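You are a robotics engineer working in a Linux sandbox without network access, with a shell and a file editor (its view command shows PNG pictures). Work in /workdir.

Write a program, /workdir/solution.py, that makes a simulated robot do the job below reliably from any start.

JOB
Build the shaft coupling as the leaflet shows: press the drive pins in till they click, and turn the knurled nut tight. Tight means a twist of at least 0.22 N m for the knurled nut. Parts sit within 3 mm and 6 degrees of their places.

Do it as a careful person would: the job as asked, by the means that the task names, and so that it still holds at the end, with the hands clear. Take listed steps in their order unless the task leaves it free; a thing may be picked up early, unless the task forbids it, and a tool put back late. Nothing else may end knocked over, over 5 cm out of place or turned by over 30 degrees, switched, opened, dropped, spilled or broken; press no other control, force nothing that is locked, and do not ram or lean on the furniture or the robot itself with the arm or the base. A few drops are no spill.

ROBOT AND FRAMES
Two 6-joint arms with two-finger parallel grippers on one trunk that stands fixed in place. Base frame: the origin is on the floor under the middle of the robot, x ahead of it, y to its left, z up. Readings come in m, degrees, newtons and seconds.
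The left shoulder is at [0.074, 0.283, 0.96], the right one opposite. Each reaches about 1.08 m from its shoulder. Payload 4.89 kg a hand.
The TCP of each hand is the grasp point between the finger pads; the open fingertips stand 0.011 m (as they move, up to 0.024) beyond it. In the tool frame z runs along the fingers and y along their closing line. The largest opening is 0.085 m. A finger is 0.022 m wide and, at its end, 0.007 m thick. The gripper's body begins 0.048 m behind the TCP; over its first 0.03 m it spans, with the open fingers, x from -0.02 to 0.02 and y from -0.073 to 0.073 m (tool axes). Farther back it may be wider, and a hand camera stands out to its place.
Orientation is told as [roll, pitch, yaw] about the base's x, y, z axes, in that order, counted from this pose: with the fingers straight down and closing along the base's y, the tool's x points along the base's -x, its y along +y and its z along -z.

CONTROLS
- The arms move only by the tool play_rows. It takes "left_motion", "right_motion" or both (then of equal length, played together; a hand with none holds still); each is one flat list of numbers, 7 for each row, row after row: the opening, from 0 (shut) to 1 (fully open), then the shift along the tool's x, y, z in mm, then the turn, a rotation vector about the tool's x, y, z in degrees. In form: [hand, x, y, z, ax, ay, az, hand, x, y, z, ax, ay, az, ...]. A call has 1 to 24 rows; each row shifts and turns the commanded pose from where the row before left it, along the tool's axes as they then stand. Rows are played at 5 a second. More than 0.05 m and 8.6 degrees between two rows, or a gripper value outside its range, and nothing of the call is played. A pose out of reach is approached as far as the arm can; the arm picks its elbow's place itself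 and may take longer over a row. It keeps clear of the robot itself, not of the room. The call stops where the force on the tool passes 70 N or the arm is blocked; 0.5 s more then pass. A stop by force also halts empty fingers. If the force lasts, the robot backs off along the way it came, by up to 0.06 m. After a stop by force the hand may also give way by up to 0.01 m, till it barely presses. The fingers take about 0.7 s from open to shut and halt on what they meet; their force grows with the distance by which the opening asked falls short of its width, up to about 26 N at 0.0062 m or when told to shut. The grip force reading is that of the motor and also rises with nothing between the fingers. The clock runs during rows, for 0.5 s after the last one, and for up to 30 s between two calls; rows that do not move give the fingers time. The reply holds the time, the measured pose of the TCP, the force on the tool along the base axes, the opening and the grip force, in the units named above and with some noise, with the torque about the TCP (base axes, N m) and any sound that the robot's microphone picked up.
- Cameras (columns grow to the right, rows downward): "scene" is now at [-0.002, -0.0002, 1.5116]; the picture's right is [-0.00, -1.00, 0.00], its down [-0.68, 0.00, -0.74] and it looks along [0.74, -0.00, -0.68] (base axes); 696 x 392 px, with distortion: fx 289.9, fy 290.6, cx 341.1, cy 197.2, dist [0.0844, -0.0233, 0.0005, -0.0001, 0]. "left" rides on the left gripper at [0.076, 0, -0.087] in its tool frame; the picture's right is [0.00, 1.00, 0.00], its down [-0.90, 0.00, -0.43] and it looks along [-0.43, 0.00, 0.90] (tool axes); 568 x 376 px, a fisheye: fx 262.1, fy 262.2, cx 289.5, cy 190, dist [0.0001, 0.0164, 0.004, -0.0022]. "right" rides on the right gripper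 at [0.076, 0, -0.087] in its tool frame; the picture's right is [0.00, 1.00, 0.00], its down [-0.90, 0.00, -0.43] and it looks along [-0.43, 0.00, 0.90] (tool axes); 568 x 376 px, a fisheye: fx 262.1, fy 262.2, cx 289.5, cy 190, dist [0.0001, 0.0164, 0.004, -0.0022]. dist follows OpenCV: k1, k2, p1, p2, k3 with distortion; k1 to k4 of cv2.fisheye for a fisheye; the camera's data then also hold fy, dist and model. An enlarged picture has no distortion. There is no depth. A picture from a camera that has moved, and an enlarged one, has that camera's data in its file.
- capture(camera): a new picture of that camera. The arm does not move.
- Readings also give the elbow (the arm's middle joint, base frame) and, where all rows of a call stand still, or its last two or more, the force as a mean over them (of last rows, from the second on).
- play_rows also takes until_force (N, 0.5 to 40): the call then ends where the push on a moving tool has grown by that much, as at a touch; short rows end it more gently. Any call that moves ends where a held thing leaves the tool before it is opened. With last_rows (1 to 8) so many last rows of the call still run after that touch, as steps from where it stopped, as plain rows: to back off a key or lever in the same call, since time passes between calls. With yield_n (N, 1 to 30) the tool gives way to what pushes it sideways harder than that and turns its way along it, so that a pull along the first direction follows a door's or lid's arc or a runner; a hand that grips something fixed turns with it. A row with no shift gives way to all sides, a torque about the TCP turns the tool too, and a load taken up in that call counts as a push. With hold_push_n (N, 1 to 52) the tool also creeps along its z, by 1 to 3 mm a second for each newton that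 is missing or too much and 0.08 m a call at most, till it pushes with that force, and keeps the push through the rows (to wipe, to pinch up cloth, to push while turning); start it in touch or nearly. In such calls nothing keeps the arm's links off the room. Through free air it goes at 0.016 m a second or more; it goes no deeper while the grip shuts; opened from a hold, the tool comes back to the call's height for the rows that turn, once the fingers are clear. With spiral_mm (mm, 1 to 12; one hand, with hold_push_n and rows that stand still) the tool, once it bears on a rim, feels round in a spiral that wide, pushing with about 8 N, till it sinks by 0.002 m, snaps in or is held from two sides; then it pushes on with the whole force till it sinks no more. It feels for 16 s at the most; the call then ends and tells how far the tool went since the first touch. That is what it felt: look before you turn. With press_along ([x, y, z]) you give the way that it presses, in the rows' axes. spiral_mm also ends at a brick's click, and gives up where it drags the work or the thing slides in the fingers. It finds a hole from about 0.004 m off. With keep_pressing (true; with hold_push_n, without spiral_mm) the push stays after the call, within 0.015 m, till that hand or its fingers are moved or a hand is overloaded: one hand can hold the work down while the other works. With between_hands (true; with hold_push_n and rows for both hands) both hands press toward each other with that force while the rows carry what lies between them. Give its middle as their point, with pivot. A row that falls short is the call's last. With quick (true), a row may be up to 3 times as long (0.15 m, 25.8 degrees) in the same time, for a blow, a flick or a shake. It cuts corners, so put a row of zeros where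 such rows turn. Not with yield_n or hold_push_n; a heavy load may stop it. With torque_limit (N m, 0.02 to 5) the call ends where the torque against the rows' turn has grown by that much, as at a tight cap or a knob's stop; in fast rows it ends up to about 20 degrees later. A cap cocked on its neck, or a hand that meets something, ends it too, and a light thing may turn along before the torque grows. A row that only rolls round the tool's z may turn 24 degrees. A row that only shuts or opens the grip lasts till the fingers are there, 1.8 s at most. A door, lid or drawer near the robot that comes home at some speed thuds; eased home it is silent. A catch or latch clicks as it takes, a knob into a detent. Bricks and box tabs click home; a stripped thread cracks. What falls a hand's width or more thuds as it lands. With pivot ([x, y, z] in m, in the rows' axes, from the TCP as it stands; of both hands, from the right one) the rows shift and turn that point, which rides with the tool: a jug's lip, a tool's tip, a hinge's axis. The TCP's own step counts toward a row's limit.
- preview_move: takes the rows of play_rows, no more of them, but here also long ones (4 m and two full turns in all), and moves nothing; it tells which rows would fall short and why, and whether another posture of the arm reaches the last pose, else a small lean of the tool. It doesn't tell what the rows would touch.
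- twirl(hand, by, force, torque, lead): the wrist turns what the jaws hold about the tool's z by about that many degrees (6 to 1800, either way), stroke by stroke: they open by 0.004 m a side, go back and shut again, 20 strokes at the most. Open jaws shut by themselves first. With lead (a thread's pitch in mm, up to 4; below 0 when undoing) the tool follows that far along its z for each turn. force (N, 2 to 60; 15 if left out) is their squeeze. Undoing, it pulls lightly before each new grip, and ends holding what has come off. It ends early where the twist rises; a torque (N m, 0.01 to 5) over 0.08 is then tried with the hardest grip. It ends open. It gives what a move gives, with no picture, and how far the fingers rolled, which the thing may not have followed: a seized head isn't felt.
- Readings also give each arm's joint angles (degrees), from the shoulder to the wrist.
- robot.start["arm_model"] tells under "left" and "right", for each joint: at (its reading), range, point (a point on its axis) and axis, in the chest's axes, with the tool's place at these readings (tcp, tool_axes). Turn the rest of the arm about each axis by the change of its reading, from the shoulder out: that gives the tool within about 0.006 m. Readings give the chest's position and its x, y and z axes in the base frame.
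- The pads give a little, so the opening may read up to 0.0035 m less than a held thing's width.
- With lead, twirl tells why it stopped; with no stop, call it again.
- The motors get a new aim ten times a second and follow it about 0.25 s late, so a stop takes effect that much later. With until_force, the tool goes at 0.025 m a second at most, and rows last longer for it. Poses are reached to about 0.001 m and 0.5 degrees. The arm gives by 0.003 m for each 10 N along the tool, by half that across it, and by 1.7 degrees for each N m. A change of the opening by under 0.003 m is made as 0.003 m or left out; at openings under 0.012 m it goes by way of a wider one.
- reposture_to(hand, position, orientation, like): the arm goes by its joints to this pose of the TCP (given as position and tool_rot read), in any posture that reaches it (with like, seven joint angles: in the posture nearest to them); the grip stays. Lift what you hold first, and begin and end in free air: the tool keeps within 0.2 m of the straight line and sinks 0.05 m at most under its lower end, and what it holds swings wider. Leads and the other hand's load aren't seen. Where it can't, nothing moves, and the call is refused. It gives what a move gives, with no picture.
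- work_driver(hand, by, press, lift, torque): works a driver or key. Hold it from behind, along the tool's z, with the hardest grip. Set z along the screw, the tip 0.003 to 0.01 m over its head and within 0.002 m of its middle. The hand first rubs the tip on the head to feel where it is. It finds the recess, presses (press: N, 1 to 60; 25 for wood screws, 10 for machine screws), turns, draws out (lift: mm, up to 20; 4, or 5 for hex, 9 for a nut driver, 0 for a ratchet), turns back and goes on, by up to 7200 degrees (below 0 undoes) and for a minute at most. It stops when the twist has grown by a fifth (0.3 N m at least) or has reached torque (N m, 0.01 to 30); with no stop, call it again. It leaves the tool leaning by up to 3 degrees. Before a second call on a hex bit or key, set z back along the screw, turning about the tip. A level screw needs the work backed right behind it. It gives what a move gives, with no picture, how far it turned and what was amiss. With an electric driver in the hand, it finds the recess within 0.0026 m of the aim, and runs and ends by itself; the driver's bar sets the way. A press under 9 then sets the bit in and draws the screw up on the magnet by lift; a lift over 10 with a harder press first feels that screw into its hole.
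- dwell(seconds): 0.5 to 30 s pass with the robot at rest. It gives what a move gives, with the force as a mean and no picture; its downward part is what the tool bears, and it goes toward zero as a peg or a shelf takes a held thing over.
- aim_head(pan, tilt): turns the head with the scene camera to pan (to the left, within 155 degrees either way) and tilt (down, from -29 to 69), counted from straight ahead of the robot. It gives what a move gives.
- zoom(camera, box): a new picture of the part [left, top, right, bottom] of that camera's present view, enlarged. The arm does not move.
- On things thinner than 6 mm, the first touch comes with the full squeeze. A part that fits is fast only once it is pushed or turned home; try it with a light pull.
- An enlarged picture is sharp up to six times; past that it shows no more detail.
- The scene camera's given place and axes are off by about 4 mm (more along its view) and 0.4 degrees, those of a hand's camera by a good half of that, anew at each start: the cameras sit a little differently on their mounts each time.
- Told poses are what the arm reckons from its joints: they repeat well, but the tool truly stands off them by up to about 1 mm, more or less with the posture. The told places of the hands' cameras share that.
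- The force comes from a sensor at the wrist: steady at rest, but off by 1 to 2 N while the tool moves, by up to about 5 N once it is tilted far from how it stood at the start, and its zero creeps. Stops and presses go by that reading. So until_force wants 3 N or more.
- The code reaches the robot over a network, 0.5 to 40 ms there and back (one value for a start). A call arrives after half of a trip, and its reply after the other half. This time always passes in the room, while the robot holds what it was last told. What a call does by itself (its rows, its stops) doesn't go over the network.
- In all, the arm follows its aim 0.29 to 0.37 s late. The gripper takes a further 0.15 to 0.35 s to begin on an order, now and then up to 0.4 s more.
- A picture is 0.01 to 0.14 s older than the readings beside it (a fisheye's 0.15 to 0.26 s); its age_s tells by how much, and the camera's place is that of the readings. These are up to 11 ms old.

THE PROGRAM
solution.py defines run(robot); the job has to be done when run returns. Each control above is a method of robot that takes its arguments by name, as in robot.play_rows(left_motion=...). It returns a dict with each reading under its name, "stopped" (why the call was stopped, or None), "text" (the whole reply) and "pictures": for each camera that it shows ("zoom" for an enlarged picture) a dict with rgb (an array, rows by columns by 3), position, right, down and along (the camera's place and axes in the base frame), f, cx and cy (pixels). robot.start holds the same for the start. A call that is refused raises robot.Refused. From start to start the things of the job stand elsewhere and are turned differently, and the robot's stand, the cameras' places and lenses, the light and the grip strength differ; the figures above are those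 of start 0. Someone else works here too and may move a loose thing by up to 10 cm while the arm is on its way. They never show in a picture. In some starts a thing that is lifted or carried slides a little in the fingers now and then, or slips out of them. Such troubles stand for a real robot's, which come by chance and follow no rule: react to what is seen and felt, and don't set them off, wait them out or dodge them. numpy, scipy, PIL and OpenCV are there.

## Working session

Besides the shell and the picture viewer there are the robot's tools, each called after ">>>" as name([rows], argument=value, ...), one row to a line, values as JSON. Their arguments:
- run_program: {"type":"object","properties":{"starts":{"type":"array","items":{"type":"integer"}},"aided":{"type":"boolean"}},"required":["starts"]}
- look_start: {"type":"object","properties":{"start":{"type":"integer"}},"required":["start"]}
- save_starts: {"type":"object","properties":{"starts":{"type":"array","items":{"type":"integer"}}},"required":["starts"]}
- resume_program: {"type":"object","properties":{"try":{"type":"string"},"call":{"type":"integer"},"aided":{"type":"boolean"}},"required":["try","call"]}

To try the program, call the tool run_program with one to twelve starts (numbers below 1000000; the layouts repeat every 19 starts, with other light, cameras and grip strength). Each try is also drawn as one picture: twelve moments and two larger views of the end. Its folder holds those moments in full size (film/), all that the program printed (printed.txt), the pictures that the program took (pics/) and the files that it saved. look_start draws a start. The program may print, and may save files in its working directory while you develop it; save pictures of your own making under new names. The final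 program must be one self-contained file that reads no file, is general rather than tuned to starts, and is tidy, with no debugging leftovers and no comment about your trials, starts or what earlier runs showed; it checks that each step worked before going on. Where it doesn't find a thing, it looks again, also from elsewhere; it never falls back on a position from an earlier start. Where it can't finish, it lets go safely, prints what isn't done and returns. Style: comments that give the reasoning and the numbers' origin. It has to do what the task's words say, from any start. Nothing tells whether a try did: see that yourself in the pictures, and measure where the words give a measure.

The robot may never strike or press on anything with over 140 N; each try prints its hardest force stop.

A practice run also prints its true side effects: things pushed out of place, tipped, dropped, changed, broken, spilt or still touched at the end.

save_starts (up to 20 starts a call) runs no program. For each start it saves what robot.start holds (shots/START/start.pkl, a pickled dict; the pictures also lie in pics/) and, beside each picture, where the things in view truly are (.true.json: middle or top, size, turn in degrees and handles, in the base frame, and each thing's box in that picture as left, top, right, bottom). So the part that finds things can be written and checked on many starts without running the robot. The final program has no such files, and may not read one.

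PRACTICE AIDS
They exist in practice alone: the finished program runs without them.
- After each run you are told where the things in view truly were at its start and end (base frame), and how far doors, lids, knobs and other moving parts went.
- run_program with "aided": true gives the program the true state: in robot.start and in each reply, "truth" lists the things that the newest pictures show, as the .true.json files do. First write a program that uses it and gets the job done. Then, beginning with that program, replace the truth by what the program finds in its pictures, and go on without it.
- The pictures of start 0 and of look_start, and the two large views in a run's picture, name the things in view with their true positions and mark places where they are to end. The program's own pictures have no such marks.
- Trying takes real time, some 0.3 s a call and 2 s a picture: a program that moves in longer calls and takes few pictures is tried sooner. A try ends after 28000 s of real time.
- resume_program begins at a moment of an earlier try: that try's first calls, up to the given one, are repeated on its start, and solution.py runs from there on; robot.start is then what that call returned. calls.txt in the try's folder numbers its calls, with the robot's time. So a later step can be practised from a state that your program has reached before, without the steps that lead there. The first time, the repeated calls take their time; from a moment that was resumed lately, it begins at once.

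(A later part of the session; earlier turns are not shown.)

>>> run_program(starts=[192,196,199,200,201,203,204,205,206,207,209,193], aided=true)

```text
start 192: the program ran to its end; ended at 818 s after 372 calls; force stops 0; side effects: none; picture: runs/020_start192/film.png
truly, at the start (base frame, m): rubber bush middle [0.674, 0.058, 0.751], turned -47.0 degrees; rubber bush middle [0.991, 0.139, 0.751], turned -115.0 degrees; rubber bush middle [0.737, 0.077, 0.751], turned -88.0 degrees; rubber bush middle [0.809, 0.259, 0.751], turned -140.0 degrees; rubber bush middle [0.91, -0.108, 0.751], turned 87.0 degrees; rubber bush middle [0.912, 0.099, 0.751], turned 141.0 degrees; spacer ring middle [0.846, -0.425, 0.745], turned -58.0 degrees; hub flange middle [0.876, -0.275, 0.758], turned -99.0 degrees; collared bush middle [0.62, -0.136, 0.759], turned 57.0 degrees; thick washer middle [0.717, -0.363, 0.744], turned -26.0 degrees; drive pin middle [0.617, -0.069, 0.76], turned -82.0 degrees; drive pin middle [0.865, 0.253, 0.76], turned 107.0 degrees; drive pin middle [0.687, -0.217, 0.76], turned 60.0 degrees; drive pin middle [0.662, 0.242, 0.76], turned 71.0 degrees; drive pin middle [0.936, -0.005, 0.76], turned -24.0 degrees; drive pin middle [0.667, 0.337, 0.76], turned -112.0 degrees
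truly, at the end (base frame, m): rubber bush middle [0.818, -0.122, 0.777], turned -116.0 degrees; rubber bush middle [0.742, -0.078, 0.777], turned -143.0 degrees; rubber bush middle [0.818, -0.078, 0.777], turned -147.0 degrees; rubber bush middle [0.742, -0.122, 0.777], turned -102.0 degrees; rubber bush middle [0.78, -0.144, 0.777], turned 82.0 degrees; rubber bush middle [0.781, -0.056, 0.777], turned 82.0 degrees; spacer ring middle [0.78, -0.1, 0.767], turned -16.0 degrees; hub flange middle [0.78, -0.1, 0.79], turned -90.0 degrees; collared bush middle [0.78, -0.1, 0.797], turned 61.0 degrees; thick washer middle [0.781, -0.1, 0.82], turned -12.0 degrees; drive pin middle [0.78, -0.144, 0.77], turned -52.0 degrees; drive pin middle [0.742, -0.078, 0.77], turned 121.0 degrees; drive pin middle [0.818, -0.122, 0.77], turned 120.0 degrees; drive pin middle [0.818, -0.078, 0.77], turned 40.0 degrees; drive pin middle [0.742, -0.122, 0.77], turned -24.0 degrees; drive pin middle [0.78, -0.056, 0.77], turned -157.0 degrees
The coupling is built, and its nut has been turned to 0.33 N m.

start 196: the program ran to its end; ended at 503 s after 284 calls; force stops 0; side effects: none; picture: runs/020_start196/film.png
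truly, at the start (base frame, m): rubber bush middle [0.859, 0.454, 0.751], turned -87.0 degrees; rubber bush middle [0.731, 0.017, 0.751], turned 134.0 degrees; rubber bush middle [1.024, 0.055, 0.751], turned 167.0 degrees; rubber bush middle [0.941, 0.411, 0.751], turned -101.0 degrees; rubber bush middle [0.717, 0.08, 0.751], turned -97.0 degrees; rubber bush middle [0.729, 0.261, 0.751], turned 159.0 degrees; spacer ring middle [0.893, -0.273, 0.745], turned 72.0 degrees; hub flange middle [0.918, -0.157, 0.758], turned -101.0 degrees; collared bush middle [0.758, -0.074, 0.759], turned 179.0 degrees; thick washer middle [0.748, -0.324, 0.744], turned -178.0 degrees; drive pin middle [1.031, -0.026, 0.76], turned 132.0 degrees; drive pin middle [0.901, 0.422, 0.76], turned 3.0 degrees; drive pin middle [1.028, 0.307, 0.76], turned -154.0 degrees; drive pin middle [0.774, 0.207, 0.76], turned 40.0 degrees; drive pin middle [0.72, 0.158, 0.76], turned 21.0 degrees; drive pin middle [0.737, 0.351, 0.76], turned -146.0 degrees
truly, at the end (base frame, m): rubber bush middle [0.841, 0.028, 0.777], turned -23.0 degrees; rubber bush middle [0.915, 0.029, 0.795], turned 103.0 degrees; rubber bush middle [0.842, 0.072, 0.777], turned 172.0 degrees; rubber bush middle [0.88, 0.094, 0.777], turned -91.0 degrees; rubber bush middle [0.918, 0.072, 0.777], turned 172.0 degrees; rubber bush middle [0.88, 0.006, 0.777], turned 173.0 degrees; spacer ring middle [0.893, -0.273, 0.745], turned 72.0 degrees; hub flange middle [0.918, -0.157, 0.758], turned -101.0 degrees; collared bush middle [0.758, -0.074, 0.759], turned 179.0 degrees; thick washer middle [0.748, -0.324, 0.744], turned -178.0 degrees; drive pin middle [0.842, 0.028, 0.77], turned 177.0 degrees; drive pin middle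 [0.88, 0.094, 0.77], turned -59.0 degrees; drive pin middle [0.842, 0.072, 0.77], turned -170.0 degrees; drive pin middle [0.918, 0.072, 0.77], turned 115.0 degrees; drive pin middle [0.918, 0.028, 0.77], turned -9.0 degrees; drive pin middle [0.88, 0.006, 0.77], turned -161.0 degrees
Stopped: Unfinished('no rubber bush is to be seen where a hand can take it')
Not done: 1 x rubber bush, 1 x spacer ring, 1 x hub flange, 1 x collared bush, 1 x thick washer, 1 x knurled nut

start 199: the program ran to its end; ended at 854 s after 393 calls; force stops 0; side effects: none; picture: runs/020_start199/film.png
truly, at the start (base frame, m): rubber bush middle [0.646, 0.357, 0.751], turned -166.0 degrees; rubber bush middle [0.788, 0.131, 0.751], turned -137.0 degrees; rubber bush middle [0.693, 0.133, 0.751], turned 138.0 degrees; rubber bush middle [0.798, 0.426, 0.751], turned 113.0 degrees; rubber bush middle [0.705, 0.339, 0.751], turned -5.0 degrees; rubber bush middle [0.737, 0.296, 0.751], turned 142.0 degrees; spacer ring middle [0.672, -0.159, 0.745], turned 134.0 degrees; hub flange middle [0.706, -0.422, 0.758], turned 79.0 degrees; collared bush middle [0.638, 0.037, 0.759], turned -141.0 degrees; thick washer middle [0.811, -0.212, 0.744], turned -10.0 degrees; drive pin middle [0.888, 0.122, 0.76], turned -55.0 degrees; drive pin middle [0.721, 0.221, 0.76], turned 77.0 degrees; drive pin middle [0.939, 0.246, 0.76], turned 133.0 degrees; drive pin middle [0.838, 0.129, 0.76], turned -106.0 degrees; drive pin middle [0.927, 0.035, 0.76], turned 167.0 degrees; drive pin middle [0.753, 0.185, 0.76], turned -73.0 degrees
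truly, at the end (base frame, m): rubber bush middle [0.818, 0.022, 0.777], turned 164.0 degrees; rubber bush middle [0.818, -0.022, 0.777], turned -127.0 degrees; rubber bush middle [0.742, 0.022, 0.777], turned 143.0 degrees; rubber bush middle [0.742, -0.022, 0.777], turned 68.0 degrees; rubber bush middle [0.78, 0.044, 0.777], turned 37.0 degrees; rubber bush middle [0.78, -0.044, 0.777], turned 128.0 degrees; spacer ring middle [0.78, 0.0, 0.767], turned 136.0 degrees; hub flange middle [0.78, 0.0, 0.79], turned 90.0 degrees; collared bush middle [0.78, 0.0, 0.797], turned -141.0 degrees; thick washer middle [0.78, 0.0, 0.82], turned 4.0 degrees; drive pin middle [0.818, 0.022, 0.77], turned 65.0 degrees; drive pin middle [0.818, -0.022, 0.77], turned 61.0 degrees; drive pin middle [0.742, 0.022, 0.77], turned 118.0 degrees; drive pin middle [0.742, -0.022, 0.77], turned 179.0 degrees; drive pin middle [0.78, 0.044, 0.77], turned 168.0 degrees; drive pin middle [0.78, -0.044, 0.77], turned -118.0 degrees
The coupling is built, and its nut has been turned to 0.33 N m.

start 200: the program ran to its end; ended at 385 s after 203 calls; force stops 0; side effects: none; picture: runs/020_start200/film.png
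truly, at the start (base frame, m): rubber bush middle [0.894, 0.087, 0.751], turned 102.0 degrees; rubber bush middle [0.623, -0.047, 0.751], turned 50.0 degrees; rubber bush middle [0.767, 0.295, 0.751], turned 154.0 degrees; rubber bush middle [0.641, 0.144, 0.751], turned 76.0 degrees; rubber bush middle [0.794, 0.381, 0.751], turned 128.0 degrees; rubber bush middle [0.968, 0.134, 0.751], turned 34.0 degrees; spacer ring middle [0.848, -0.414, 0.745], turned -8.0 degrees; hub flange middle [0.883, -0.255, 0.758], turned 179.0 degrees; collared bush middle [0.638, -0.106, 0.759], turned -142.0 degrees; thick washer middle [0.691, -0.255, 0.744], turned -43.0 degrees; drive pin middle [0.828, 0.306, 0.747], turned -154.0 degrees; drive pin middle [0.784, 0.089, 0.76], turned 69.0 degrees; drive pin middle [0.702, 0.241, 0.76], turned -131.0 degrees; drive pin middle [0.726, 0.097, 0.76], turned 10.0 degrees; drive pin middle [0.948, -0.024, 0.76], turned 176.0 degrees; drive pin middle [0.924, -0.07, 0.76], turned -37.0 degrees
truly, at the end (base frame, m): rubber bush middle [0.894, 0.087, 0.751], turned 102.0 degrees; rubber bush middle [0.623, -0.047, 0.751], turned 50.0 degrees; rubber bush middle [0.767, 0.295, 0.751], turned 154.0 degrees; rubber bush middle [0.641, 0.144, 0.751], turned 76.0 degrees; rubber bush middle [0.794, 0.381, 0.751], turned 128.0 degrees; rubber bush middle [0.968, 0.134, 0.751], turned 34.0 degrees; spacer ring middle [0.848, -0.414, 0.745], turned -8.0 degrees; hub flange middle [0.883, -0.255, 0.758], turned 179.0 degrees; collared bush middle [0.638, -0.106, 0.759], turned -142.0 degrees; thick washer middle [0.691, -0.255, 0.744], turned -43.0 degrees; drive pin middle [0.78, -0.094, 0.77], turned 102.0 degrees; drive pin middle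 [0.818, -0.028, 0.77], turned 84.0 degrees; drive pin middle [0.742, -0.028, 0.77], turned -131.0 degrees; drive pin middle [0.742, -0.072, 0.77], turned 55.0 degrees; drive pin middle [0.78, -0.006, 0.77], turned 176.0 degrees; drive pin middle [0.699, -0.074, 0.752], turned -155.0 degrees
Stopped: Unfinished('no drive pin is to be seen where a hand can take it')
Not done: 1 x drive pin, 6 x rubber bush, 1 x spacer ring, 1 x hub flange, 1 x collared bush, 1 x thick washer, 1 x knurled nut

start 201: the program ran to its end; ended at 855 s after 388 calls; force stops 0; side effects: none; picture: runs/020_start201/film.png
truly, at the start (base frame, m): rubber bush middle [0.645, 0.161, 0.751], turned 48.0 degrees; rubber bush middle [0.846, 0.25, 0.751], turned -111.0 degrees; rubber bush middle [1.024, 0.352, 0.751], turned -8.0 degrees; rubber bush middle [0.976, 0.332, 0.751], turned -54.0 degrees; rubber bush middle [0.685, 0.094, 0.751], turned 101.0 degrees; rubber bush middle [0.692, 0.396, 0.751], turned -178.0 degrees; spacer ring middle [0.786, -0.044, 0.745], turned -22.0 degrees; hub flange middle [0.927, -0.118, 0.758], turned -22.0 degrees; collared bush middle [0.999, 0.111, 0.759], turned -114.0 degrees; thick washer middle [0.664, -0.151, 0.744], turned -11.0 degrees; drive pin middle [0.747, 0.376, 0.76], turned 108.0 degrees; drive pin middle [0.723, 0.239, 0.76], turned -8.0 degrees; drive pin middle [0.688, 0.168, 0.76], turned 128.0 degrees; drive pin middle [0.782, 0.281, 0.76], turned -6.0 degrees; drive pin middle [0.704, 0.326, 0.76], turned -38.0 degrees; drive pin middle [0.919, 0.516, 0.76], turned -68.0 degrees
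truly, at the end (base frame, m): rubber bush middle [0.868, 0.122, 0.777], turned 39.0 degrees; rubber bush middle [0.792, 0.078, 0.777], turned -126.0 degrees; rubber bush middle [0.792, 0.122, 0.777], turned -13.0 degrees; rubber bush middle [0.868, 0.078, 0.777], turned -91.0 degrees; rubber bush middle [0.83, 0.056, 0.777], turned 127.0 degrees; rubber bush middle [0.83, 0.144, 0.777], turned -120.0 degrees; spacer ring middle [0.83, 0.1, 0.767], turned 21.0 degrees; hub flange middle [0.83, 0.1, 0.79], turned -30.0 degrees; collared bush middle [0.83, 0.1, 0.797], turned -112.0 degrees; thick washer middle [0.83, 0.099, 0.82], turned 4.0 degrees; drive pin middle [0.83, 0.144, 0.77], turned 78.0 degrees; drive pin middle [0.868, 0.122, 0.77], turned 37.0 degrees; drive pin middle [0.792, 0.078, 0.77], turned 128.0 degrees; drive pin middle [0.868, 0.078, 0.77], turned -21.0 degrees; drive pin middle [0.792, 0.122, 0.77], turned -22.0 degrees; drive pin middle [0.83, 0.056, 0.77], turned -113.0 degrees
The coupling is built, and its nut has been turned to 0.33 N m.

start 203: the program ran to its end; ended at 923 s after 414 calls; force stops 0; side effects: none; picture: runs/020_start203/film.png
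truly, at the start (base frame, m): rubber bush middle [0.64, 0.165, 0.751], turned -60.0 degrees; rubber bush middle [0.688, 0.115, 0.751], turned -146.0 degrees; rubber bush middle [0.945, 0.261, 0.751], turned 87.0 degrees; rubber bush middle [0.912, -0.058, 0.751], turned -58.0 degrees; rubber bush middle [0.937, -0.002, 0.751], turned -106.0 degrees; rubber bush middle [0.607, 0.252, 0.751], turned 110.0 degrees; spacer ring middle [0.635, -0.096, 0.745], turned -41.0 degrees; hub flange middle [0.708, -0.272, 0.758], turned 140.0 degrees; collared bush middle [0.853, -0.238, 0.759], turned 74.0 degrees; thick washer middle [0.759, -0.514, 0.744], turned 62.0 degrees; drive pin middle [0.747, 0.162, 0.76], turned 78.0 degrees; drive pin middle [0.866, 0.092, 0.76], turned 154.0 degrees; drive pin middle [0.703, 0.158, 0.76], turned 62.0 degrees; drive pin middle [0.679, 0.343, 0.76], turned -136.0 degrees; drive pin middle [0.687, 0.248, 0.76], turned -120.0 degrees; drive pin middle [0.621, 0.011, 0.76], turned 118.0 degrees
truly, at the end (base frame, m): rubber bush middle [0.78, -0.094, 0.777], turned -80.0 degrees; rubber bush middle [0.818, -0.028, 0.777], turned 173.0 degrees; rubber bush middle [0.78, -0.006, 0.777], turned 55.0 degrees; rubber bush middle [0.818, -0.072, 0.777], turned 49.0 degrees; rubber bush middle [0.741, -0.072, 0.777], turned -100.0 degrees; rubber bush middle [0.742, -0.028, 0.777], turned 98.0 degrees; spacer ring middle [0.78, -0.05, 0.767], turned -76.0 degrees; hub flange middle [0.78, -0.05, 0.79], turned 149.0 degrees; collared bush middle [0.78, -0.05, 0.797], turned 88.0 degrees; thick washer middle [0.78, -0.049, 0.82], turned 92.0 degrees; drive pin middle [0.742, -0.072, 0.77], turned 3.0 degrees; drive pin middle [0.78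, -0.094, 0.77], turned 172.0 degrees; drive pin middle [0.818, -0.028, 0.77], turned 47.0 degrees; drive pin middle [0.742, -0.028, 0.77], turned -151.0 degrees; drive pin middle [0.78, -0.006, 0.77], turned -165.0 degrees; drive pin middle [0.818, -0.072, 0.77], turned 178.0 degrees
The coupling is built, and its nut has been turned to 0.33 N m.

start 204: the program ran to its end; ended at 1036 s after 472 calls; force stops 0; side effects: none; picture: runs/020_start204/film.png
truly, at the start (base frame, m): rubber bush middle [0.83, 0.316, 0.751], turned -100.0 degrees; rubber bush middle [0.77, 0.221, 0.751], turned 125.0 degrees; rubber bush middle [0.691, 0.053, 0.751], turned -178.0 degrees; rubber bush middle [0.675, 0.25, 0.751], turned 66.0 degrees; rubber bush middle [1.013, 0.224, 0.751], turned -16.0 degrees; rubber bush middle [0.991, 0.002, 0.751], turned 76.0 degrees; spacer ring middle [0.782, 0.153, 0.745], turned -27.0 degrees; hub flange middle [0.909, -0.345, 0.758], turned 151.0 degrees; collared bush middle [0.855, -0.203, 0.759], turned 160.0 degrees; thick washer middle [0.697, -0.303, 0.744], turned -16.0 degrees; drive pin middle [0.723, -0.008, 0.76], turned -36.0 degrees; drive pin middle [0.984, 0.183, 0.76], turned 129.0 degrees; drive pin middle [0.759, 0.31, 0.76], turned -162.0 degrees; drive pin middle [0.667, 0.187, 0.76], turned 166.0 degrees; drive pin middle [0.686, 0.008, 0.76], turned -85.0 degrees; drive pin middle [0.81, 0.09, 0.76], turned 34.0 degrees
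truly, at the end (base frame, m): rubber bush middle [0.792, -0.028, 0.777], turned -118.0 degrees; rubber bush middle [0.868, -0.028, 0.777], turned -177.0 degrees; rubber bush middle [0.868, -0.072, 0.777], turned -127.0 degrees; rubber bush middle [0.83, -0.094, 0.777], turned -74.0 degrees; rubber bush middle [0.829, -0.006, 0.777], turned -49.0 degrees; rubber bush middle [0.792, -0.072, 0.777], turned 67.0 degrees; spacer ring middle [0.83, -0.05, 0.767], turned -16.0 degrees; hub flange middle [0.83, -0.05, 0.79], turned 150.0 degrees; collared bush middle [0.83, -0.05, 0.797], turned 175.0 degrees; thick washer middle [0.83, -0.05, 0.82], turned -1.0 degrees; drive pin middle [0.868, -0.028, 0.77], turned -127.0 degrees; drive pin middle [0.792, -0.072, 0.77], turned 138.0 degrees; drive pin middle [0.792, -0.028, 0.77], turned -177.0 degrees; drive pin middle [0.83, -0.006, 0.77], turned 120.0 degrees; drive pin middle [0.868, -0.072, 0.77], turned -56.0 degrees; drive pin middle [0.83, -0.094, 0.77], turned 94.0 degrees
The coupling is built, and its nut has been turned to 0.33 N m.

start 205: the program ran to its end; ended at 848 s after 363 calls; force stops 0; side effects: none; picture: runs/020_start205/film.png
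truly, at the start (base frame, m): rubber bush middle [0.677, 0.11, 0.751], turned 140.0 degrees; rubber bush middle [0.699, 0.171, 0.751], turned 19.0 degrees; rubber bush middle [0.802, 0.234, 0.751], turned 4.0 degrees; rubber bush middle [0.953, 0.113, 0.751], turned -143.0 degrees; rubber bush middle [1.083, 0.21, 0.751], turned 157.0 degrees; rubber bush middle [1.042, 0.155, 0.751], turned 87.0 degrees; spacer ring middle [0.733, -0.313, 0.745], turned 104.0 degrees; hub flange middle [0.885, -0.362, 0.758], turned 127.0 degrees; collared bush middle [0.956, -0.112, 0.759], turned 76.0 degrees; thick washer middle [0.754, -0.429, 0.744], turned 66.0 degrees; drive pin middle [0.753, 0.23, 0.76], turned 139.0 degrees; drive pin middle [0.785, 0.147, 0.76], turned 65.0 degrees; drive pin middle [0.806, -0.14, 0.748], turned -9.0 degrees; drive pin middle [0.798, 0.304, 0.76], turned -88.0 degrees; drive pin middle [0.834, 0.358, 0.76], turned -89.0 degrees; drive pin middle [0.714, 0.419, 0.76], turned 55.0 degrees
truly, at the end (base frame, m): rubber bush middle [0.868, 0.022, 0.777], turned 96.0 degrees; rubber bush middle [0.83, -0.044, 0.777], turned 2.0 degrees; rubber bush middle [0.792, 0.022, 0.777], turned -7.0 degrees; rubber bush middle [0.868, -0.022, 0.777], turned -142.0 degrees; rubber bush middle [0.83, 0.044, 0.777], turned 131.0 degrees; rubber bush middle [0.792, -0.022, 0.777], turned 97.0 degrees; spacer ring middle [0.83, 0.0, 0.767], turned 119.0 degrees; hub flange middle [0.83, 0.0, 0.79], turned 150.0 degrees; collared bush middle [0.83, 0.0, 0.797], turned 91.0 degrees; thick washer middle [0.83, 0.0, 0.82], turned 96.0 degrees; drive pin middle [0.868, 0.022, 0.77], turned 94.0 degrees; drive pin middle [0.868, -0.022, 0.77], turned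 140.0 degrees; drive pin middle [0.792, 0.022, 0.77], turned 46.0 degrees; drive pin middle [0.83, -0.044, 0.77], turned -88.0 degrees; drive pin middle [0.792, -0.022, 0.77], turned -179.0 degrees; drive pin middle [0.83, 0.044, 0.77], turned 10.0 degrees
The coupling is built, and its nut has been turned to 0.33 N m.

start 206: the program ran to its end; ended at 847 s after 362 calls; force stops 0; side effects: none; picture: runs/020_start206/film.png
truly, at the start (base frame, m): rubber bush middle [0.726, 0.357, 0.751], turned -33.0 degrees; rubber bush middle [0.666, 0.175, 0.751], turned -28.0 degrees; rubber bush middle [0.648, 0.004, 0.751], turned -44.0 degrees; rubber bush middle [0.651, 0.355, 0.751], turned 66.0 degrees; rubber bush middle [0.652, 0.055, 0.751], turned -97.0 degrees; rubber bush middle [0.926, 0.118, 0.751], turned -154.0 degrees; spacer ring middle [0.716, -0.217, 0.745], turned 112.0 degrees; hub flange middle [0.868, -0.262, 0.758], turned 78.0 degrees; collared bush middle [0.634, -0.066, 0.759], turned -170.0 degrees; thick washer middle [0.735, -0.286, 0.744], turned 56.0 degrees; drive pin middle [0.919, 0.228, 0.76], turned 99.0 degrees; drive pin middle [0.943, 0.075, 0.76], turned 155.0 degrees; drive pin middle [0.844, -0.091, 0.764], turned 25.0 degrees; drive pin middle [0.82, 0.376, 0.76], turned -174.0 degrees; drive pin middle [0.725, 0.217, 0.76], turned -30.0 degrees; drive pin middle [0.799, 0.155, 0.76], turned 6.0 degrees
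truly, at the end (base frame, m): rubber bush middle [0.818, -0.022, 0.777], turned -53.0 degrees; rubber bush middle [0.742, -0.022, 0.777], turned -36.0 degrees; rubber bush middle [0.78, -0.044, 0.777], turned -23.0 degrees; rubber bush middle [0.818, 0.022, 0.777], turned 112.0 degrees; rubber bush middle [0.78, 0.044, 0.777], turned -81.0 degrees; rubber bush middle [0.742, 0.022, 0.777], turned -150.0 degrees; spacer ring middle [0.781, 0.0, 0.767], turned 99.0 degrees; hub flange middle [0.78, -0.001, 0.79], turned 90.0 degrees; collared bush middle [0.78, 0.0, 0.797], turned -168.0 degrees; thick washer middle [0.78, -0.001, 0.82], turned 71.0 degrees; drive pin middle [0.818, -0.022, 0.77], turned 84.0 degrees; drive pin middle [0.78, 0.044, 0.77], turned 155.0 degrees; drive pin middle [0.818, 0.022, 0.77], turned 10.0 degrees; drive pin middle [0.742, 0.022, 0.77], turned 170.0 degrees; drive pin middle [0.78, -0.044, 0.77], turned -90.0 degrees; drive pin middle [0.742, -0.022, 0.77], turned -70.0 degrees
The coupling is built, and its nut has been turned to 0.33 N m.

start 207: the program ran to its end; ended at 284 s after 156 calls; force stops 0; side effects: none; picture: runs/020_start207/film.png
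truly, at the start (base frame, m): rubber bush middle [0.672, 0.096, 0.751], turned -62.0 degrees; rubber bush middle [0.748, 0.252, 0.751], turned -11.0 degrees; rubber bush middle [0.968, 0.0, 0.751], turned -149.0 degrees; rubber bush middle [0.737, 0.111, 0.751], turned 17.0 degrees; rubber bush middle [0.683, 0.013, 0.751], turned 106.0 degrees; rubber bush middle [1.007, 0.055, 0.751], turned -176.0 degrees; spacer ring middle [0.791, -0.417, 0.745], turned -20.0 degrees; hub flange middle [0.84, -0.25, 0.758], turned -30.0 degrees; collared bush middle [0.702, -0.171, 0.759], turned 118.0 degrees; thick washer middle [0.744, -0.484, 0.744], turned -74.0 degrees; drive pin middle [0.875, 0.079, 0.76], turned 30.0 degrees; drive pin middle [1.079, 0.241, 0.76], turned -86.0 degrees; drive pin middle [0.712, 0.166, 0.76], turned 132.0 degrees; drive pin middle [0.787, 0.075, 0.76], turned 167.0 degrees; drive pin middle [0.706, 0.323, 0.76], turned 113.0 degrees; drive pin middle [0.775, -0.138, 0.764], turned 56.0 degrees
truly, at the end (base frame, m): rubber bush middle [0.672, 0.096, 0.751], turned -62.0 degrees; rubber bush middle [0.748, 0.252, 0.751], turned -11.0 degrees; rubber bush middle [0.968, 0.0, 0.751], turned -149.0 degrees; rubber bush middle [0.737, 0.111, 0.751], turned 17.0 degrees; rubber bush middle [0.683, 0.013, 0.751], turned 106.0 degrees; rubber bush middle [1.007, 0.055, 0.751], turned -176.0 degrees; spacer ring middle [0.791, -0.417, 0.745], turned -20.0 degrees; hub flange middle [0.84, -0.25, 0.758], turned -30.0 degrees; collared bush middle [0.702, -0.171, 0.759], turned 118.0 degrees; thick washer middle [0.744, -0.484, 0.744], turned -74.0 degrees; drive pin middle [0.868, -0.028, 0.77], turned -1.0 degrees; drive pin middle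 [0.792, -0.028, 0.77], turned -131.0 degrees; drive pin middle [0.792, -0.072, 0.77], turned 73.0 degrees; drive pin middle [0.817, 0.064, 0.748], turned 45.0 degrees; drive pin middle [0.83, -0.006, 0.77], turned 83.0 degrees; drive pin middle [0.83, -0.094, 0.77], turned 85.0 degrees
Stopped: Unfinished('no drive pin is to be seen where a hand can take it')
Not done: 1 x drive pin, 6 x rubber bush, 1 x spacer ring, 1 x hub flange, 1 x collared bush, 1 x thick washer, 1 x knurled nut

start 209: the program ran to its end; ended at 832 s after 364 calls; force stops 0; side effects: none; picture: runs/020_start209/film.png
truly, at the start (base frame, m): rubber bush middle [0.708, 0.232, 0.751], turned -13.0 degrees; rubber bush middle [0.882, 0.471, 0.751], turned 100.0 degrees; rubber bush middle [0.793, 0.24, 0.751], turned -136.0 degrees; rubber bush middle [0.905, 0.402, 0.751], turned -100.0 degrees; rubber bush middle [0.684, 0.124, 0.751], turned -50.0 degrees; rubber bush middle [0.926, 0.176, 0.751], turned -110.0 degrees; spacer ring middle [0.695, -0.272, 0.745], turned 81.0 degrees; hub flange middle [0.827, -0.13, 0.758], turned 56.0 degrees; collared bush middle [0.912, -0.392, 0.759], turned 72.0 degrees; thick washer middle [0.823, -0.253, 0.744], turned -12.0 degrees; drive pin middle [0.748, 0.258, 0.76], turned 146.0 degrees; drive pin middle [1.0, 0.255, 0.76], turned 68.0 degrees; drive pin middle [0.982, -0.002, 0.76], turned -76.0 degrees; drive pin middle [0.782, 0.191, 0.76], turned -46.0 degrees; drive pin middle [0.976, 0.175, 0.76], turned 54.0 degrees; drive pin middle [0.675, 0.361, 0.76], turned -145.0 degrees
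truly, at the end (base frame, m): rubber bush middle [0.792, 0.028, 0.777], turned -53.0 degrees; rubber bush middle [0.792, 0.072, 0.777], turned 67.0 degrees; rubber bush middle [0.83, 0.094, 0.777], turned -172.0 degrees; rubber bush middle [0.83, 0.006, 0.777], turned -127.0 degrees; rubber bush middle [0.868, 0.028, 0.777], turned 22.0 degrees; rubber bush middle [0.868, 0.072, 0.777], turned -163.0 degrees; spacer ring middle [0.83, 0.05, 0.767], turned 127.0 degrees; hub flange middle [0.83, 0.05, 0.79], turned 29.0 degrees; collared bush middle [0.83, 0.05, 0.797], turned 101.0 degrees; thick washer middle [0.83, 0.05, 0.82], turned 2.0 degrees; drive pin middle [0.868, 0.072, 0.77], turned 71.0 degrees; drive pin middle [0.792, 0.072, 0.77], turned 53.0 degrees; drive pin middle [0.83, 0.006, 0.77], turned -75.0 degrees; drive pin middle [0.868, 0.028, 0.77], turned 29.0 degrees; drive pin middle [0.792, 0.028, 0.77], turned 54.0 degrees; drive pin middle [0.83, 0.094, 0.77], turned 125.0 degrees
The coupling is built, and its nut has been turned to 0.33 N m.

start 193: the program ran to its end; ended at 1080 s after 606 calls; force stops 0; side effects: none; picture: runs/020_start193/film.png
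truly, at the start (base frame, m): rubber bush middle [0.689, 0.102, 0.751], turned 64.0 degrees; rubber bush middle [0.637, 0.031, 0.751], turned 65.0 degrees; rubber bush middle [0.881, 0.083, 0.751], turned -39.0 degrees; rubber bush middle [0.881, -0.03, 0.751], turned -155.0 degrees; rubber bush middle [0.642, -0.014, 0.751], turned 63.0 degrees; rubber bush middle [0.961, -0.111, 0.751], turned -150.0 degrees; spacer ring middle [0.73, -0.208, 0.745], turned 27.0 degrees; hub flange middle [0.874, -0.246, 0.758], turned -4.0 degrees; collared bush middle [0.746, -0.309, 0.759], turned -57.0 degrees; thick washer middle [0.666, -0.277, 0.744], turned 163.0 degrees; drive pin middle [0.93, -0.02, 0.76], turned -137.0 degrees; drive pin middle [0.913, 0.02, 0.748], turned 89.0 degrees; drive pin middle [0.956, 0.194, 0.76], turned 170.0 degrees; drive pin middle [0.914, 0.265, 0.76], turned -3.0 degrees; drive pin middle [0.779, 0.094, 0.747], turned 160.0 degrees; drive pin middle [0.743, 0.297, 0.76], turned 174.0 degrees
truly, at the end (base frame, m): rubber bush middle [0.818, -0.028, 0.777], turned 52.0 degrees; rubber bush middle [0.78, -0.094, 0.777], turned -15.0 degrees; rubber bush middle [0.78, -0.006, 0.777], turned -53.0 degrees; rubber bush middle [0.742, -0.028, 0.777], turned 142.0 degrees; rubber bush middle [0.818, -0.072, 0.777], turned 24.0 degrees; rubber bush middle [0.713, -0.091, 0.755], turned 39.0 degrees; spacer ring middle [0.78, -0.05, 0.767], turned 75.0 degrees; hub flange middle [0.78, -0.049, 0.79], turned -29.0 degrees; collared bush middle [0.838, -0.209, 0.759], turned -123.0 degrees; thick washer middle [0.666, -0.277, 0.744], turned 163.0 degrees; drive pin middle [0.742, -0.072, 0.77], turned -137.0 degrees; drive pin middle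 [0.78, -0.094, 0.77], turned -163.0 degrees; drive pin middle [0.78, -0.006, 0.77], turned 125.0 degrees; drive pin middle [0.818, -0.072, 0.77], turned -48.0 degrees; drive pin middle [0.742, -0.028, 0.77], turned 25.0 degrees; drive pin middle [0.818, -0.028, 0.77], turned -126.0 degrees
Stopped: Unfinished('no collared bush is to be seen where a hand can take it')
Not done: 1 x collared bush, 1 x thick washer, 1 x knurled nut
```

```bash
cd /workdir && python3 dev/summary.py 20 | grep -v "stopped in row 1 " | cut -c1-190 | head -220
```

```text
##### 020_start192 layout 2 [370 811s The coupling is built, and its nut has been turned to 0.33 N m.
   [131 244s] == drive pin right tilt 0 cost 0.4 [ 0.686 -0.217
     [146 267s] pressed 22 True -10.8 [-0.1 0. 2.4] heard: snap
   [150 272s] == rubber bush left tilt 20 cost 3.4 [0.99  0.138
     [165 307s] * play_rows stopped in row 6 (left hand): the held thing left the tool; the commanded pose is now the measured one [] []
     [166 307s] held 0.80 [ 0.3 0.2 -1.6] [ 0.4 -12.7 -0.2]
     [166 307s] NOT IN
   [265 474s] == spacer ring right tilt 0 cost 6.1 [ 0.845 -0.4
     [281 504s] inspect 0.50 [-0.1 0. 1.4]
     [291 511s] scene [1, 0, 0, 1, 1, 1, 1] [('drive pin',  ([1.064, 0.091, 0.747]),  ([-1. , 0.02, -0.09]))] strange []
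     [294 520s] find [1, 0, 0, 1, 1, 1, 1] [('drive pin',  ([1.064, 0.091, 0.747]),  ([-1. , 0.02, -0.09]))] strange []
##### 020_start193 layout 3  Stopped: Unfinished('no collared bush is to be seen where a hand can take it') | Not done: 1 x collared bush, 1 x thick washer, 1 x knurled nut
     [39 77s] scene [6, 6, 1, 1, 1, 1, 1] [('drive pin',  ([0.78 , 0.099, 0.747]),  ([-0.05, 0.99, -0.09])), ('drive pin',  ([0.914, 0.022, 0.747]),  ([ 0.99, 0.07, -0.09]))] strange []
     [39 77s] == drive pin right tilt 125 cost 12.8 [0.914 0.022 0.747] SPOT [ 0.825 -0.379 0.749]
     [41 86s] sight 0.32 [0.915 0.021 0.747] [ 1.5 -0.4 0.1] [ 1. 0.02 -0.09] ('err',  ([ 2.2, 1.2, -0.9]))
     [48 101s] held 0.68 [ 2.4 -0.2 -0.2] [ 0.1 0.1 -0. ]
     [54 110s] == drive pin left tilt -60 cost 7.6 [0.78 0.099 0.747] 
     [76 153s] == drive pin right tilt -50 cost 6.2 [ 0.805 -0.38 0.747] 
   [171 322s] == rubber bush right tilt 20 cost 3.0 [ 0.962 -0.
     [192 367s] inspect 0.44 [ 0.3 -0.1 12.4]
     [202 374s] scene [0, 5, 1, 1, 1, 1, 1] [] strange []
     [205 383s] inspect 0.14 [-0.3 0. 2. ]
     [205 383s] inspect 0.21 [0.3 0.1 0.2]
     [205 383s] inspect 0.10 [ 0.3 -0.1 -0.2]
     [205 383s] inspect 0.69 [ 0.1 -0. -1.9]
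     [205 383s] inspect 0.13 [ 0.2 -0. -3.5]
     [205 383s] inspect 0.13 [ 0.2 -0. -1.3]
     [205 383s] find [0, 5, 1, 1, 1, 1, 1] [] strange []
   [240 451s] == rubber bush left tilt 0 cost 1.0 [0.635 0.032 
     [254 475s] * play_rows stopped in row 7 (left hand): the held thing left the tool; the commanded pose is now the measured one [] []
     [255 475s] held 0.76 [ 0. 0.4 -1.9] [ 0.2 -11.5 -0. ]
     [255 475s] NOT IN
     [269 494s] inspect 0.77 [ 0.1 -0. 9.1]
     [279 503s] scene [0, 2, 1, 1, 1, 1, 1] [] strange [ ([ 0.85, -0.1 , 0.75])]
     [282 512s] inspect 0.13 [ 0.3 -0. 0.6]
     [282 512s] inspect 0.76 [ 0.3 0.1 14.8]
     [282 512s] inspect 0.17 [ 0.3 -0.1 0. ]
     [282 512s] find [0, 3, 1, 1, 1, 1, 1] [('rubber bush',  ([ 0.78 , -0.093, 0.791]),  ([0.07, 0.09, 0.99]))] strange []
   [282 512s] == rubber bush right tilt 0 cost 0.7 [ 0.78  -0.0
     [289 532s] * play_rows stopped in row 5 (right hand): the held thing left the tool; the commanded pose is now the measured one [] []
     [290 532s] held not seen 0.25
     [290 532s] LOST at [ 0.782 -0.091 0.853]
     [295 540s] around [0, 2, 1, 1, 1, 1, 1] [] strange []
     [305 547s] scene [0, 2, 1, 1, 1, 1, 1] [] strange []
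     [308 556s] inspect 0.12 [ 0.3 -0. 0.4]
     [308 556s] inspect 0.16 [ 0.2 -0. -1.8]
     [308 556s] find [0, 2, 1, 1, 1, 1, 1] [] strange []
   [308 556s] == rubber bush right tilt 0 cost 1.1 [ 0.643 -0.0
   [344 619s] == spacer ring right tilt 0 cost 6.0 [ 0.729 -0.2
     [360 651s] inspect 0.83 [0.2 0.1 1.5]
   [360 651s] == hub flange right tilt 0 cost 1.5 [ 0.875 -0.24
     [372 675s] NOT IN
     [378 686s] NOT IN
     [384 696s] NOT IN
     [390 707s] NOT IN
     [396 718s] NOT IN
     [397 720s] PUT ASIDE
   [405 735s] == hub flange right tilt 0 cost 1.4 [ 0.805 -0.44
     [418 759s] NOT IN
     [424 770s] NOT IN
     [430 781s] NOT IN
     [436 791s] NOT IN
     [442 802s] NOT IN
     [443 804s] PUT ASIDE
   [451 820s] == hub flange right tilt 0 cost 1.4 [ 0.805 -0.44
     [464 845s] NOT IN
     [470 856s] NOT IN
     [476 866s] NOT IN
     [482 877s] NOT IN
     [488 887s] NOT IN
     [489 889s] PUT ASIDE
   [497 904s] == hub flange right tilt 0 cost 1.4 [ 0.805 -0.44
     [510 929s] NOT IN
     [516 940s] NOT IN
     [522 950s] NOT IN
     [528 960s] NOT IN
     [534 971s] NOT IN
     [535 973s] PUT ASIDE
   [543 989s] == hub flange right tilt 0 cost 1.4 [ 0.805 -0.44
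     [557 1015s] NOT IN
     [560 1019s] held 0.71 [0.1 0.2 3.5] [0.1 1.1 0.2]
     [565 1029s] NOT IN
   [576 1047s] == collared bush right tilt 0 cost 1.9 [ 0.746 -
     [584 1063s] * play_rows stopped in row 6 (right hand): the held thing left the tool; the commanded pose is now the measured one [] []
     [584 1063s] LOST at [ 0.764 -0.177 0.87 ]
     [589 1071s] around [0, 1, 1, 0, 0, 1, 1] [] strange [ ([ 0.85, -0.14, 0.75]),  ([0.7 , 0.01, 0.75])]
     [598 1078s] scene [0, 1, 1, 0, 1, 1, 1] [] strange []
     [606 1078s] scene [0, 1, 1, 0, 1, 1, 1] [] strange []
     [606 1078s] Traceback (most recent call last):
##### 020_start196 layout 6  Stopped: Unfinished('no rubber bush is to be seen where a hand can take it') | Not done: 1 x rubber bush, 1 x spacer ring, 1 x hub flange, 1 x collared bush, 1 x
     [39 82s] == drive pin right tilt -40 cost 5.5 [ 1.029 -0.028 0.76 ] 
   [163 312s] == rubber bush left tilt 0 cost 0.9 [0.863 0.453 
     [169 327s] * play_rows stopped in row 5 (left hand): the held thing left the tool; the commanded pose is now the measured one [] []
     [170 327s] held not seen 0.25
     [170 327s] LOST at [0.859 0.453 0.818]
     [175 336s] around [0, 5, 1, 1, 1, 1, 1] [] strange []
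   [191 364s] == rubber bush left tilt 0 cost 1.1 [0.941 0.409 
     [204 389s] * play_rows stopped in row 7 (left hand): the held thing left the tool; the commanded pose is now the measured one [] []
     [205 389s] held 0.79 [ 0.4 -0.4 -0.5] [-0.1 -6.2 0. ]
   [245 460s] == rubber bush left tilt 10 cost 2.8 [0.732 0.017
     [253 477s] held 0.70 [-1.7 0.2 2.3] [ 0.1 -0.2 -0. ]
     [266 493s] inspect 0.52 [-0.3 -0.1 12.4]
     [276 501s] scene [0, 1, 1, 1, 1, 1, 1] [] strange []
     [284 501s] scene [0, 1, 1, 1, 1, 1, 1] [] strange []
     [284 501s] Traceback (most recent call last):
##### 020_start199 layout 9 [391 846s The coupling is built, and its nut has been turned to 0.33 N m.
   [39 75s] == drive pin left tilt 20 cost 2.6 [0.929 0.035 0.7
     [49 104s] * play_rows stopped in row 6 (left hand): the held thing left the tool; the commanded pose is now the measured one [] []
     [49 104s] LOST at [0.925 0.036 0.835]
     [54 112s] around [6, 6, 1, 1, 1, 1, 1] [] strange []
   [140 255s] == drive pin left tilt 0 cost 0.4 [0.887 0.122 0.
     [148 268s] * play_rows stopped in row 4 (left hand): the held thing left the tool; the commanded pose is now the measured one [] []
     [148 268s] LOST at [0.845 0.062 0.824]
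     [153 276s] around [1, 6, 1, 1, 1, 1, 1] [('drive pin',  ([0.859, 0.139, 0.748]),  ([-0.55, 0.83, -0.09]))] strange [ ([0.81, 0.29, 0.75])]
     [153 276s] == drive pin left tilt -60 cost 6.9 [0.859 0.139 0.748] 
   [241 437s] == rubber bush left tilt 0 cost 1.1 [0.693 0.133 
     [247 449s] * play_rows stopped in row 3 (left hand): the held thing left the tool; the commanded pose is now the measured one [] []
     [248 449s] held 0.53 [ 4.4 0.1 14.9] [ 0. -1.8 -0. ]
     [251 453s] held not seen 0.25
     [251 453s] LOST at [0.738 0.026 0.849]
     [256 462s] around [0, 2, 1, 1, 1, 1, 1] [] strange []
   [271 485s] == rubber bush left tilt 0 cost 1.2 [0.788 0.131 
   [287 510s] == spacer ring left tilt 0 cost 6.1 [ 0.672 -0.15
     [304 542s] inspect 0.54 [ 0.3 -0. 2.1]
     [314 550s] scene [0, 0, 0, 1, 1, 1, 1] [] strange []
     [317 559s] find [0, 0, 0, 1, 1, 1, 1] [] strange []
##### 020_start200 layout 10  Stopped: Unfinished('no drive pin is to be seen where a hand can take it') | Not done: 1 x drive pin, 6 x rubber bush, 1 x spacer ring, 1 x hub flange, 1 x coll
     [40 80s] scene [6, 6, 1, 1, 1, 1, 1] [('drive pin',  ([0.825, 0.305, 0.747]),  ([-0.03, 1. , -0.09]))] strange []
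     [40 80s] == drive pin left tilt -50 cost 6.3 [0.825 0.305 0.747] 
     [51 108s] * play_rows stopped in row 13 (left hand): the held thing left the tool; the commanded pose is now the measured one [] []
     [51 108s] LOST at [0.766 0.096 0.877]
     [56 116s] around [7, 6, 1, 1, 1, 1, 2] [('knurled nut',  ([0.806, 0.095, 0.756]),  ([-0.98, 0.21, 0. ])), ('drive pin',  ([ 0.936, -0.091, 0.747]),  ([-0.7 , 0.71, -0.09])), ('drive pin
   [75 149s] == drive pin right tilt 10 cost 2.5 [ 0.925 -0.071
     [86 178s] * play_rows stopped in row 18 (right hand): the held thing left the tool; the commanded pose is now the measured one [] []
     [86 178s] LOST at [ 0.742 -0.072 0.821]
     [91 187s] around [5, 6, 1, 1, 1, 1, 1] [('drive pin',  ([1.124, 0.082, 0.747]),  ([ 0.99, -0.05, -0.09])), ('drive pin',  ([ 0.698, -0.073, 0.751]),  ([-0.06, 0.99, -0.09]))] strange [ 
     [150 284s] == drive pin left tilt -80 cost 9.7 [0.806 0.096 0.747] SPOT [ 0.779 -0.209 0.749]
     [166 316s] == drive pin right tilt 60 cost 7.3 [ 0.76 -0.215 0.747] 
   [186 356s] == drive pin right tilt 0 cost 0.3 [ 0.696 -0.141
     [188 359s] not there
     [189 359s] around [1, 6, 1, 1, 1, 1, 1] [('drive pin',  ([1.124, 0.082, 0.747]),  ([ 0.99, -0.05, -0.09]))] strange [ ([ 0.84, -0.14, 0.75]),  ([ 0.7 , -0.07, 0.75])]
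     [198 367s] scene [0, 6, 1, 1, 1, 1, 1] [] strange [ ([ 0.7 , -0.08, 0.75])]
     [201 376s] inspect 0.15 [-0.1 0. 1.2]
     [201 376s] find [1, 6, 1, 1, 1, 1, 1] [('drive pin',  ([ 0.701, -0.073, 0.751]),  ([-0.02, 1. , -0.09]))] strange []
     [201 376s] Traceback (most recent call last):
##### 020_start201 layout 11 [386 848s The coupling is built, and its nut has been turned to 0.33 N m.
   [148 261s] == rubber bush left tilt 20 cost 2.5 [1.019 0.352
     [163 291s] * play_rows stopped in row 7 (left hand): the held thing left the tool; the commanded pose is now the measured one [] []
     [164 291s] held 0.85 [ 0.7 -0. -2.8] [-0.1 -9.5 0.1]
     [164 291s] NOT IN
   [176 307s] == rubber bush left tilt 10 cost 1.7 [0.976 0.331
     [187 330s] * play_rows stopped in row 7 (left hand): the held thing left the tool; the commanded pose is now the measured one [] []
     [188 330s] held 0.80 [-0.9 0.1 1. ] [ 0.1 -5.3 -0. ]
   [193 337s] == rubber bush left tilt 0 cost 0.9 [0.693 0.395 
     [202 359s] held 0.85 [-2.1 -0.2 1.6] [ 0. -0.9 -0. ]
     [206 363s] * play_rows stopped in row 7 (left hand): the held thing left the tool; the commanded pose is now the measured one [] []
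     [207 363s] held 0.80 [ 1.1 0.4 -0.6] [ 0.2 -9.1 -0. ]
     [207 363s] NOT IN
     [210 368s] held 0.85 [ 2.6 -0.5 -4.4] [ 0.3 -8.7 0. ]
   [235 406s] == rubber bush left tilt 0 cost 1.0 [0.645 0.161 
     [247 427s] * play_rows stopped in row 7 (left hand): the held thing left the tool; the commanded pose is now the measured one [] []
     [248 427s] held 0.73 [-1.3 -0.5 0.9] [-0.2 -7.5 0. ]
     [345 608s] == knurled nut right tilt 0 cost 1.4 [ 0.723 -0.223 0.748] SPOT [ 0.7 -0.08 0.74]
##### 020_start203 layout 13 [412 915s The coupling is built, and its nut has been turned to 0.33 N m.
   [174 325s] == rubber bush right tilt 10 cost 1.7 [ 0.912 -0.
     [182 342s] held not seen 0.25
     [182 342s] LOST at [ 0.817 -0.028 0.835]
     [187 351s] around [0, 5, 1, 1, 1, 1, 1] [] strange []
   [187 351s] == rubber bush right tilt 20 cost 2.9 [ 0.943 -0.
     [199 375s] * play_rows stopped in row 7 (right hand): the held thing left the tool; the commanded pose is now the measured one [] []
     [200 375s] held 0.84 [-0.2 0.1 -3. ] [-0.4 -8.5 0.2]
     [200 375s] NOT IN
   [210 390s] == rubber bush left tilt 0 cost 2.0 [0.945 0.259 
   [250 465s] == rubber bush left tilt 0 cost 1.3 [0.641 0.165 
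     [269 497s] inspect 0.62 [ 0.2 -0. 12.8]
     [279 505s] scene [0, 1, 1, 1, 1, 1, 1] [] strange [ ([ 0.85, -0.1 , 0.75])]
     [282 514s] inspect 0.10 [-0.1 0. -2.9]
     [282 514s] inspect 0.63 [ 0.4 0. 13.5]
     [282 514s] find [0, 2, 1, 1, 1, 1, 1] [('rubber bush',  ([ 0.779, -0.093, 0.792]),  ([-0.09, 0.16, 0.98]))] strange []
##### 020_start204 layout 14 [470 1028s The coupling is built, and its nut has been turned to 0.33 N m.
   [39 79s] == drive pin left tilt 20 cost 2.6 [0.983 0.183 0.7
     [50 108s] * play_rows stopped in row 11 (left hand): the held thing left the tool; the commanded pose is now the measured one [] []
     [50 108s] LOST at [0.836 0.026 0.851]
     [55 116s] around [6, 6, 1, 1, 1, 1, 1] [('drive pin',  ([0.893, 0.045, 0.752]),  ([ 0.46, -0.88, -0.09]))] strange []
     [92 177s] == drive pin left tilt 110 cost 10.7 [0.893 0.045 0.752] SPOT [0.7 0.158 0.75 ]
     [107 203s] == drive pin right tilt 60 cost 7.5 [0.685 0.145 0.748] 
     [117 226s] * play_rows stopped in row 3 (right hand): the held thing left the tool; the commanded pose is now the measured one [] []
     [117 226s] LOST at [0.69 0.125 0.846]
     [122 235s] around [4, 6, 1, 1, 1, 1, 1] [('drive pin',  ([0.706, 0.119, 0.748]),  ([ 0.61, -0.79, -0.09]))] strange []
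     [122 235s] == drive pin right tilt 60 cost 7.0 [0.706 0.119 0.748] 
   [192 356s] == rubber bush right tilt 30 cost 4.5 [0.991 0.00
   [210 388s] == rubber bush left tilt 20 cost 3.4 [1.012 0.224
     [233 432s] inspect 0.76 [-0. -0.1 14.1]
     [243 440s] scene [0, 4, 1, 1, 1, 1, 1] [] strange [ ([0.89, 0. , 0.75])]
     [246 449s] inspect 0.14 [-0.3 -0. -2.9]
     [246 449s] inspect 0.59 [-0.5 0.2 17.6]
     [246 449s] inspect 0.14 [-0.3 -0.1 0.2]
     [246 449s] inspect 0.25 [ 0.2 -0. -0.1]
     [246 449s] inspect 0.20 [ 0.2 -0. -1. ]
     [246 449s] find [0, 5, 1, 1, 1, 1, 1] [('rubber bush',  ([ 0.829, -0.003, 0.794]),  ([-0.15, 0.14, 0.98]))] strange [ ([0.85, 0.02, 0.75])]
   [246 449s] == rubber bush right tilt 0 cost 0.6 [ 0.829 -0.0
     [250 466s] BUMP [ 1.2 0.2 14.6]
   [251 467s] == rubber bush right tilt 0 cost 0.5 [ 0.829 -0.0
     [260 482s] held 0.30 [ 7.5 0.1 14.1] [ 0.1 -22.8 -0. ]
     [262 486s] held 0.25 [-2. 0.3 8.7] [-0. 0.1 -0. ]
     [264 488s] held not seen 0.25
     [264 488s] LOST at [ 0.788 -0.007 0.851]
     [269 497s] around [0, 4, 1, 1, 1, 1, 1] [] strange []
     [279 505s] scene [0, 4, 1, 1, 1, 1, 1] [] strange []
     [282 513s] inspect 0.15 [-0.3 -0.1 -2.5]
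     [282 513s] inspect 0.15 [ 0.1 -0.1 0.5]
     [282 513s] inspect 0.26 [ 0.2 0. -0.3]
     [282 513s] inspect 0.19 [ 0.2 -0.1 -1.7]
     [282 513s] find [0, 4, 1, 1, 1, 1, 1] [] strange []
   [282 513s] == rubber bush left tilt 0 cost 1.7 [0.83  0.315 
   [303 553s] == rubber bush right tilt 10 cost 2.2 [0.675 0.25
     [319 590s] * play_rows stopped in row 6 (right hand): the held thing left the tool; the commanded pose is now the measured one [] []
     [320 590s] held 0.82 [ 0.1 -0.2 -0.5] [ -0.1 -10.7 0. ]
     [320 590s] NOT IN
     [323 597s] held 0.89 [ 2. -0.3 -2.3] [ 0.2 -4.8 0. ]
```

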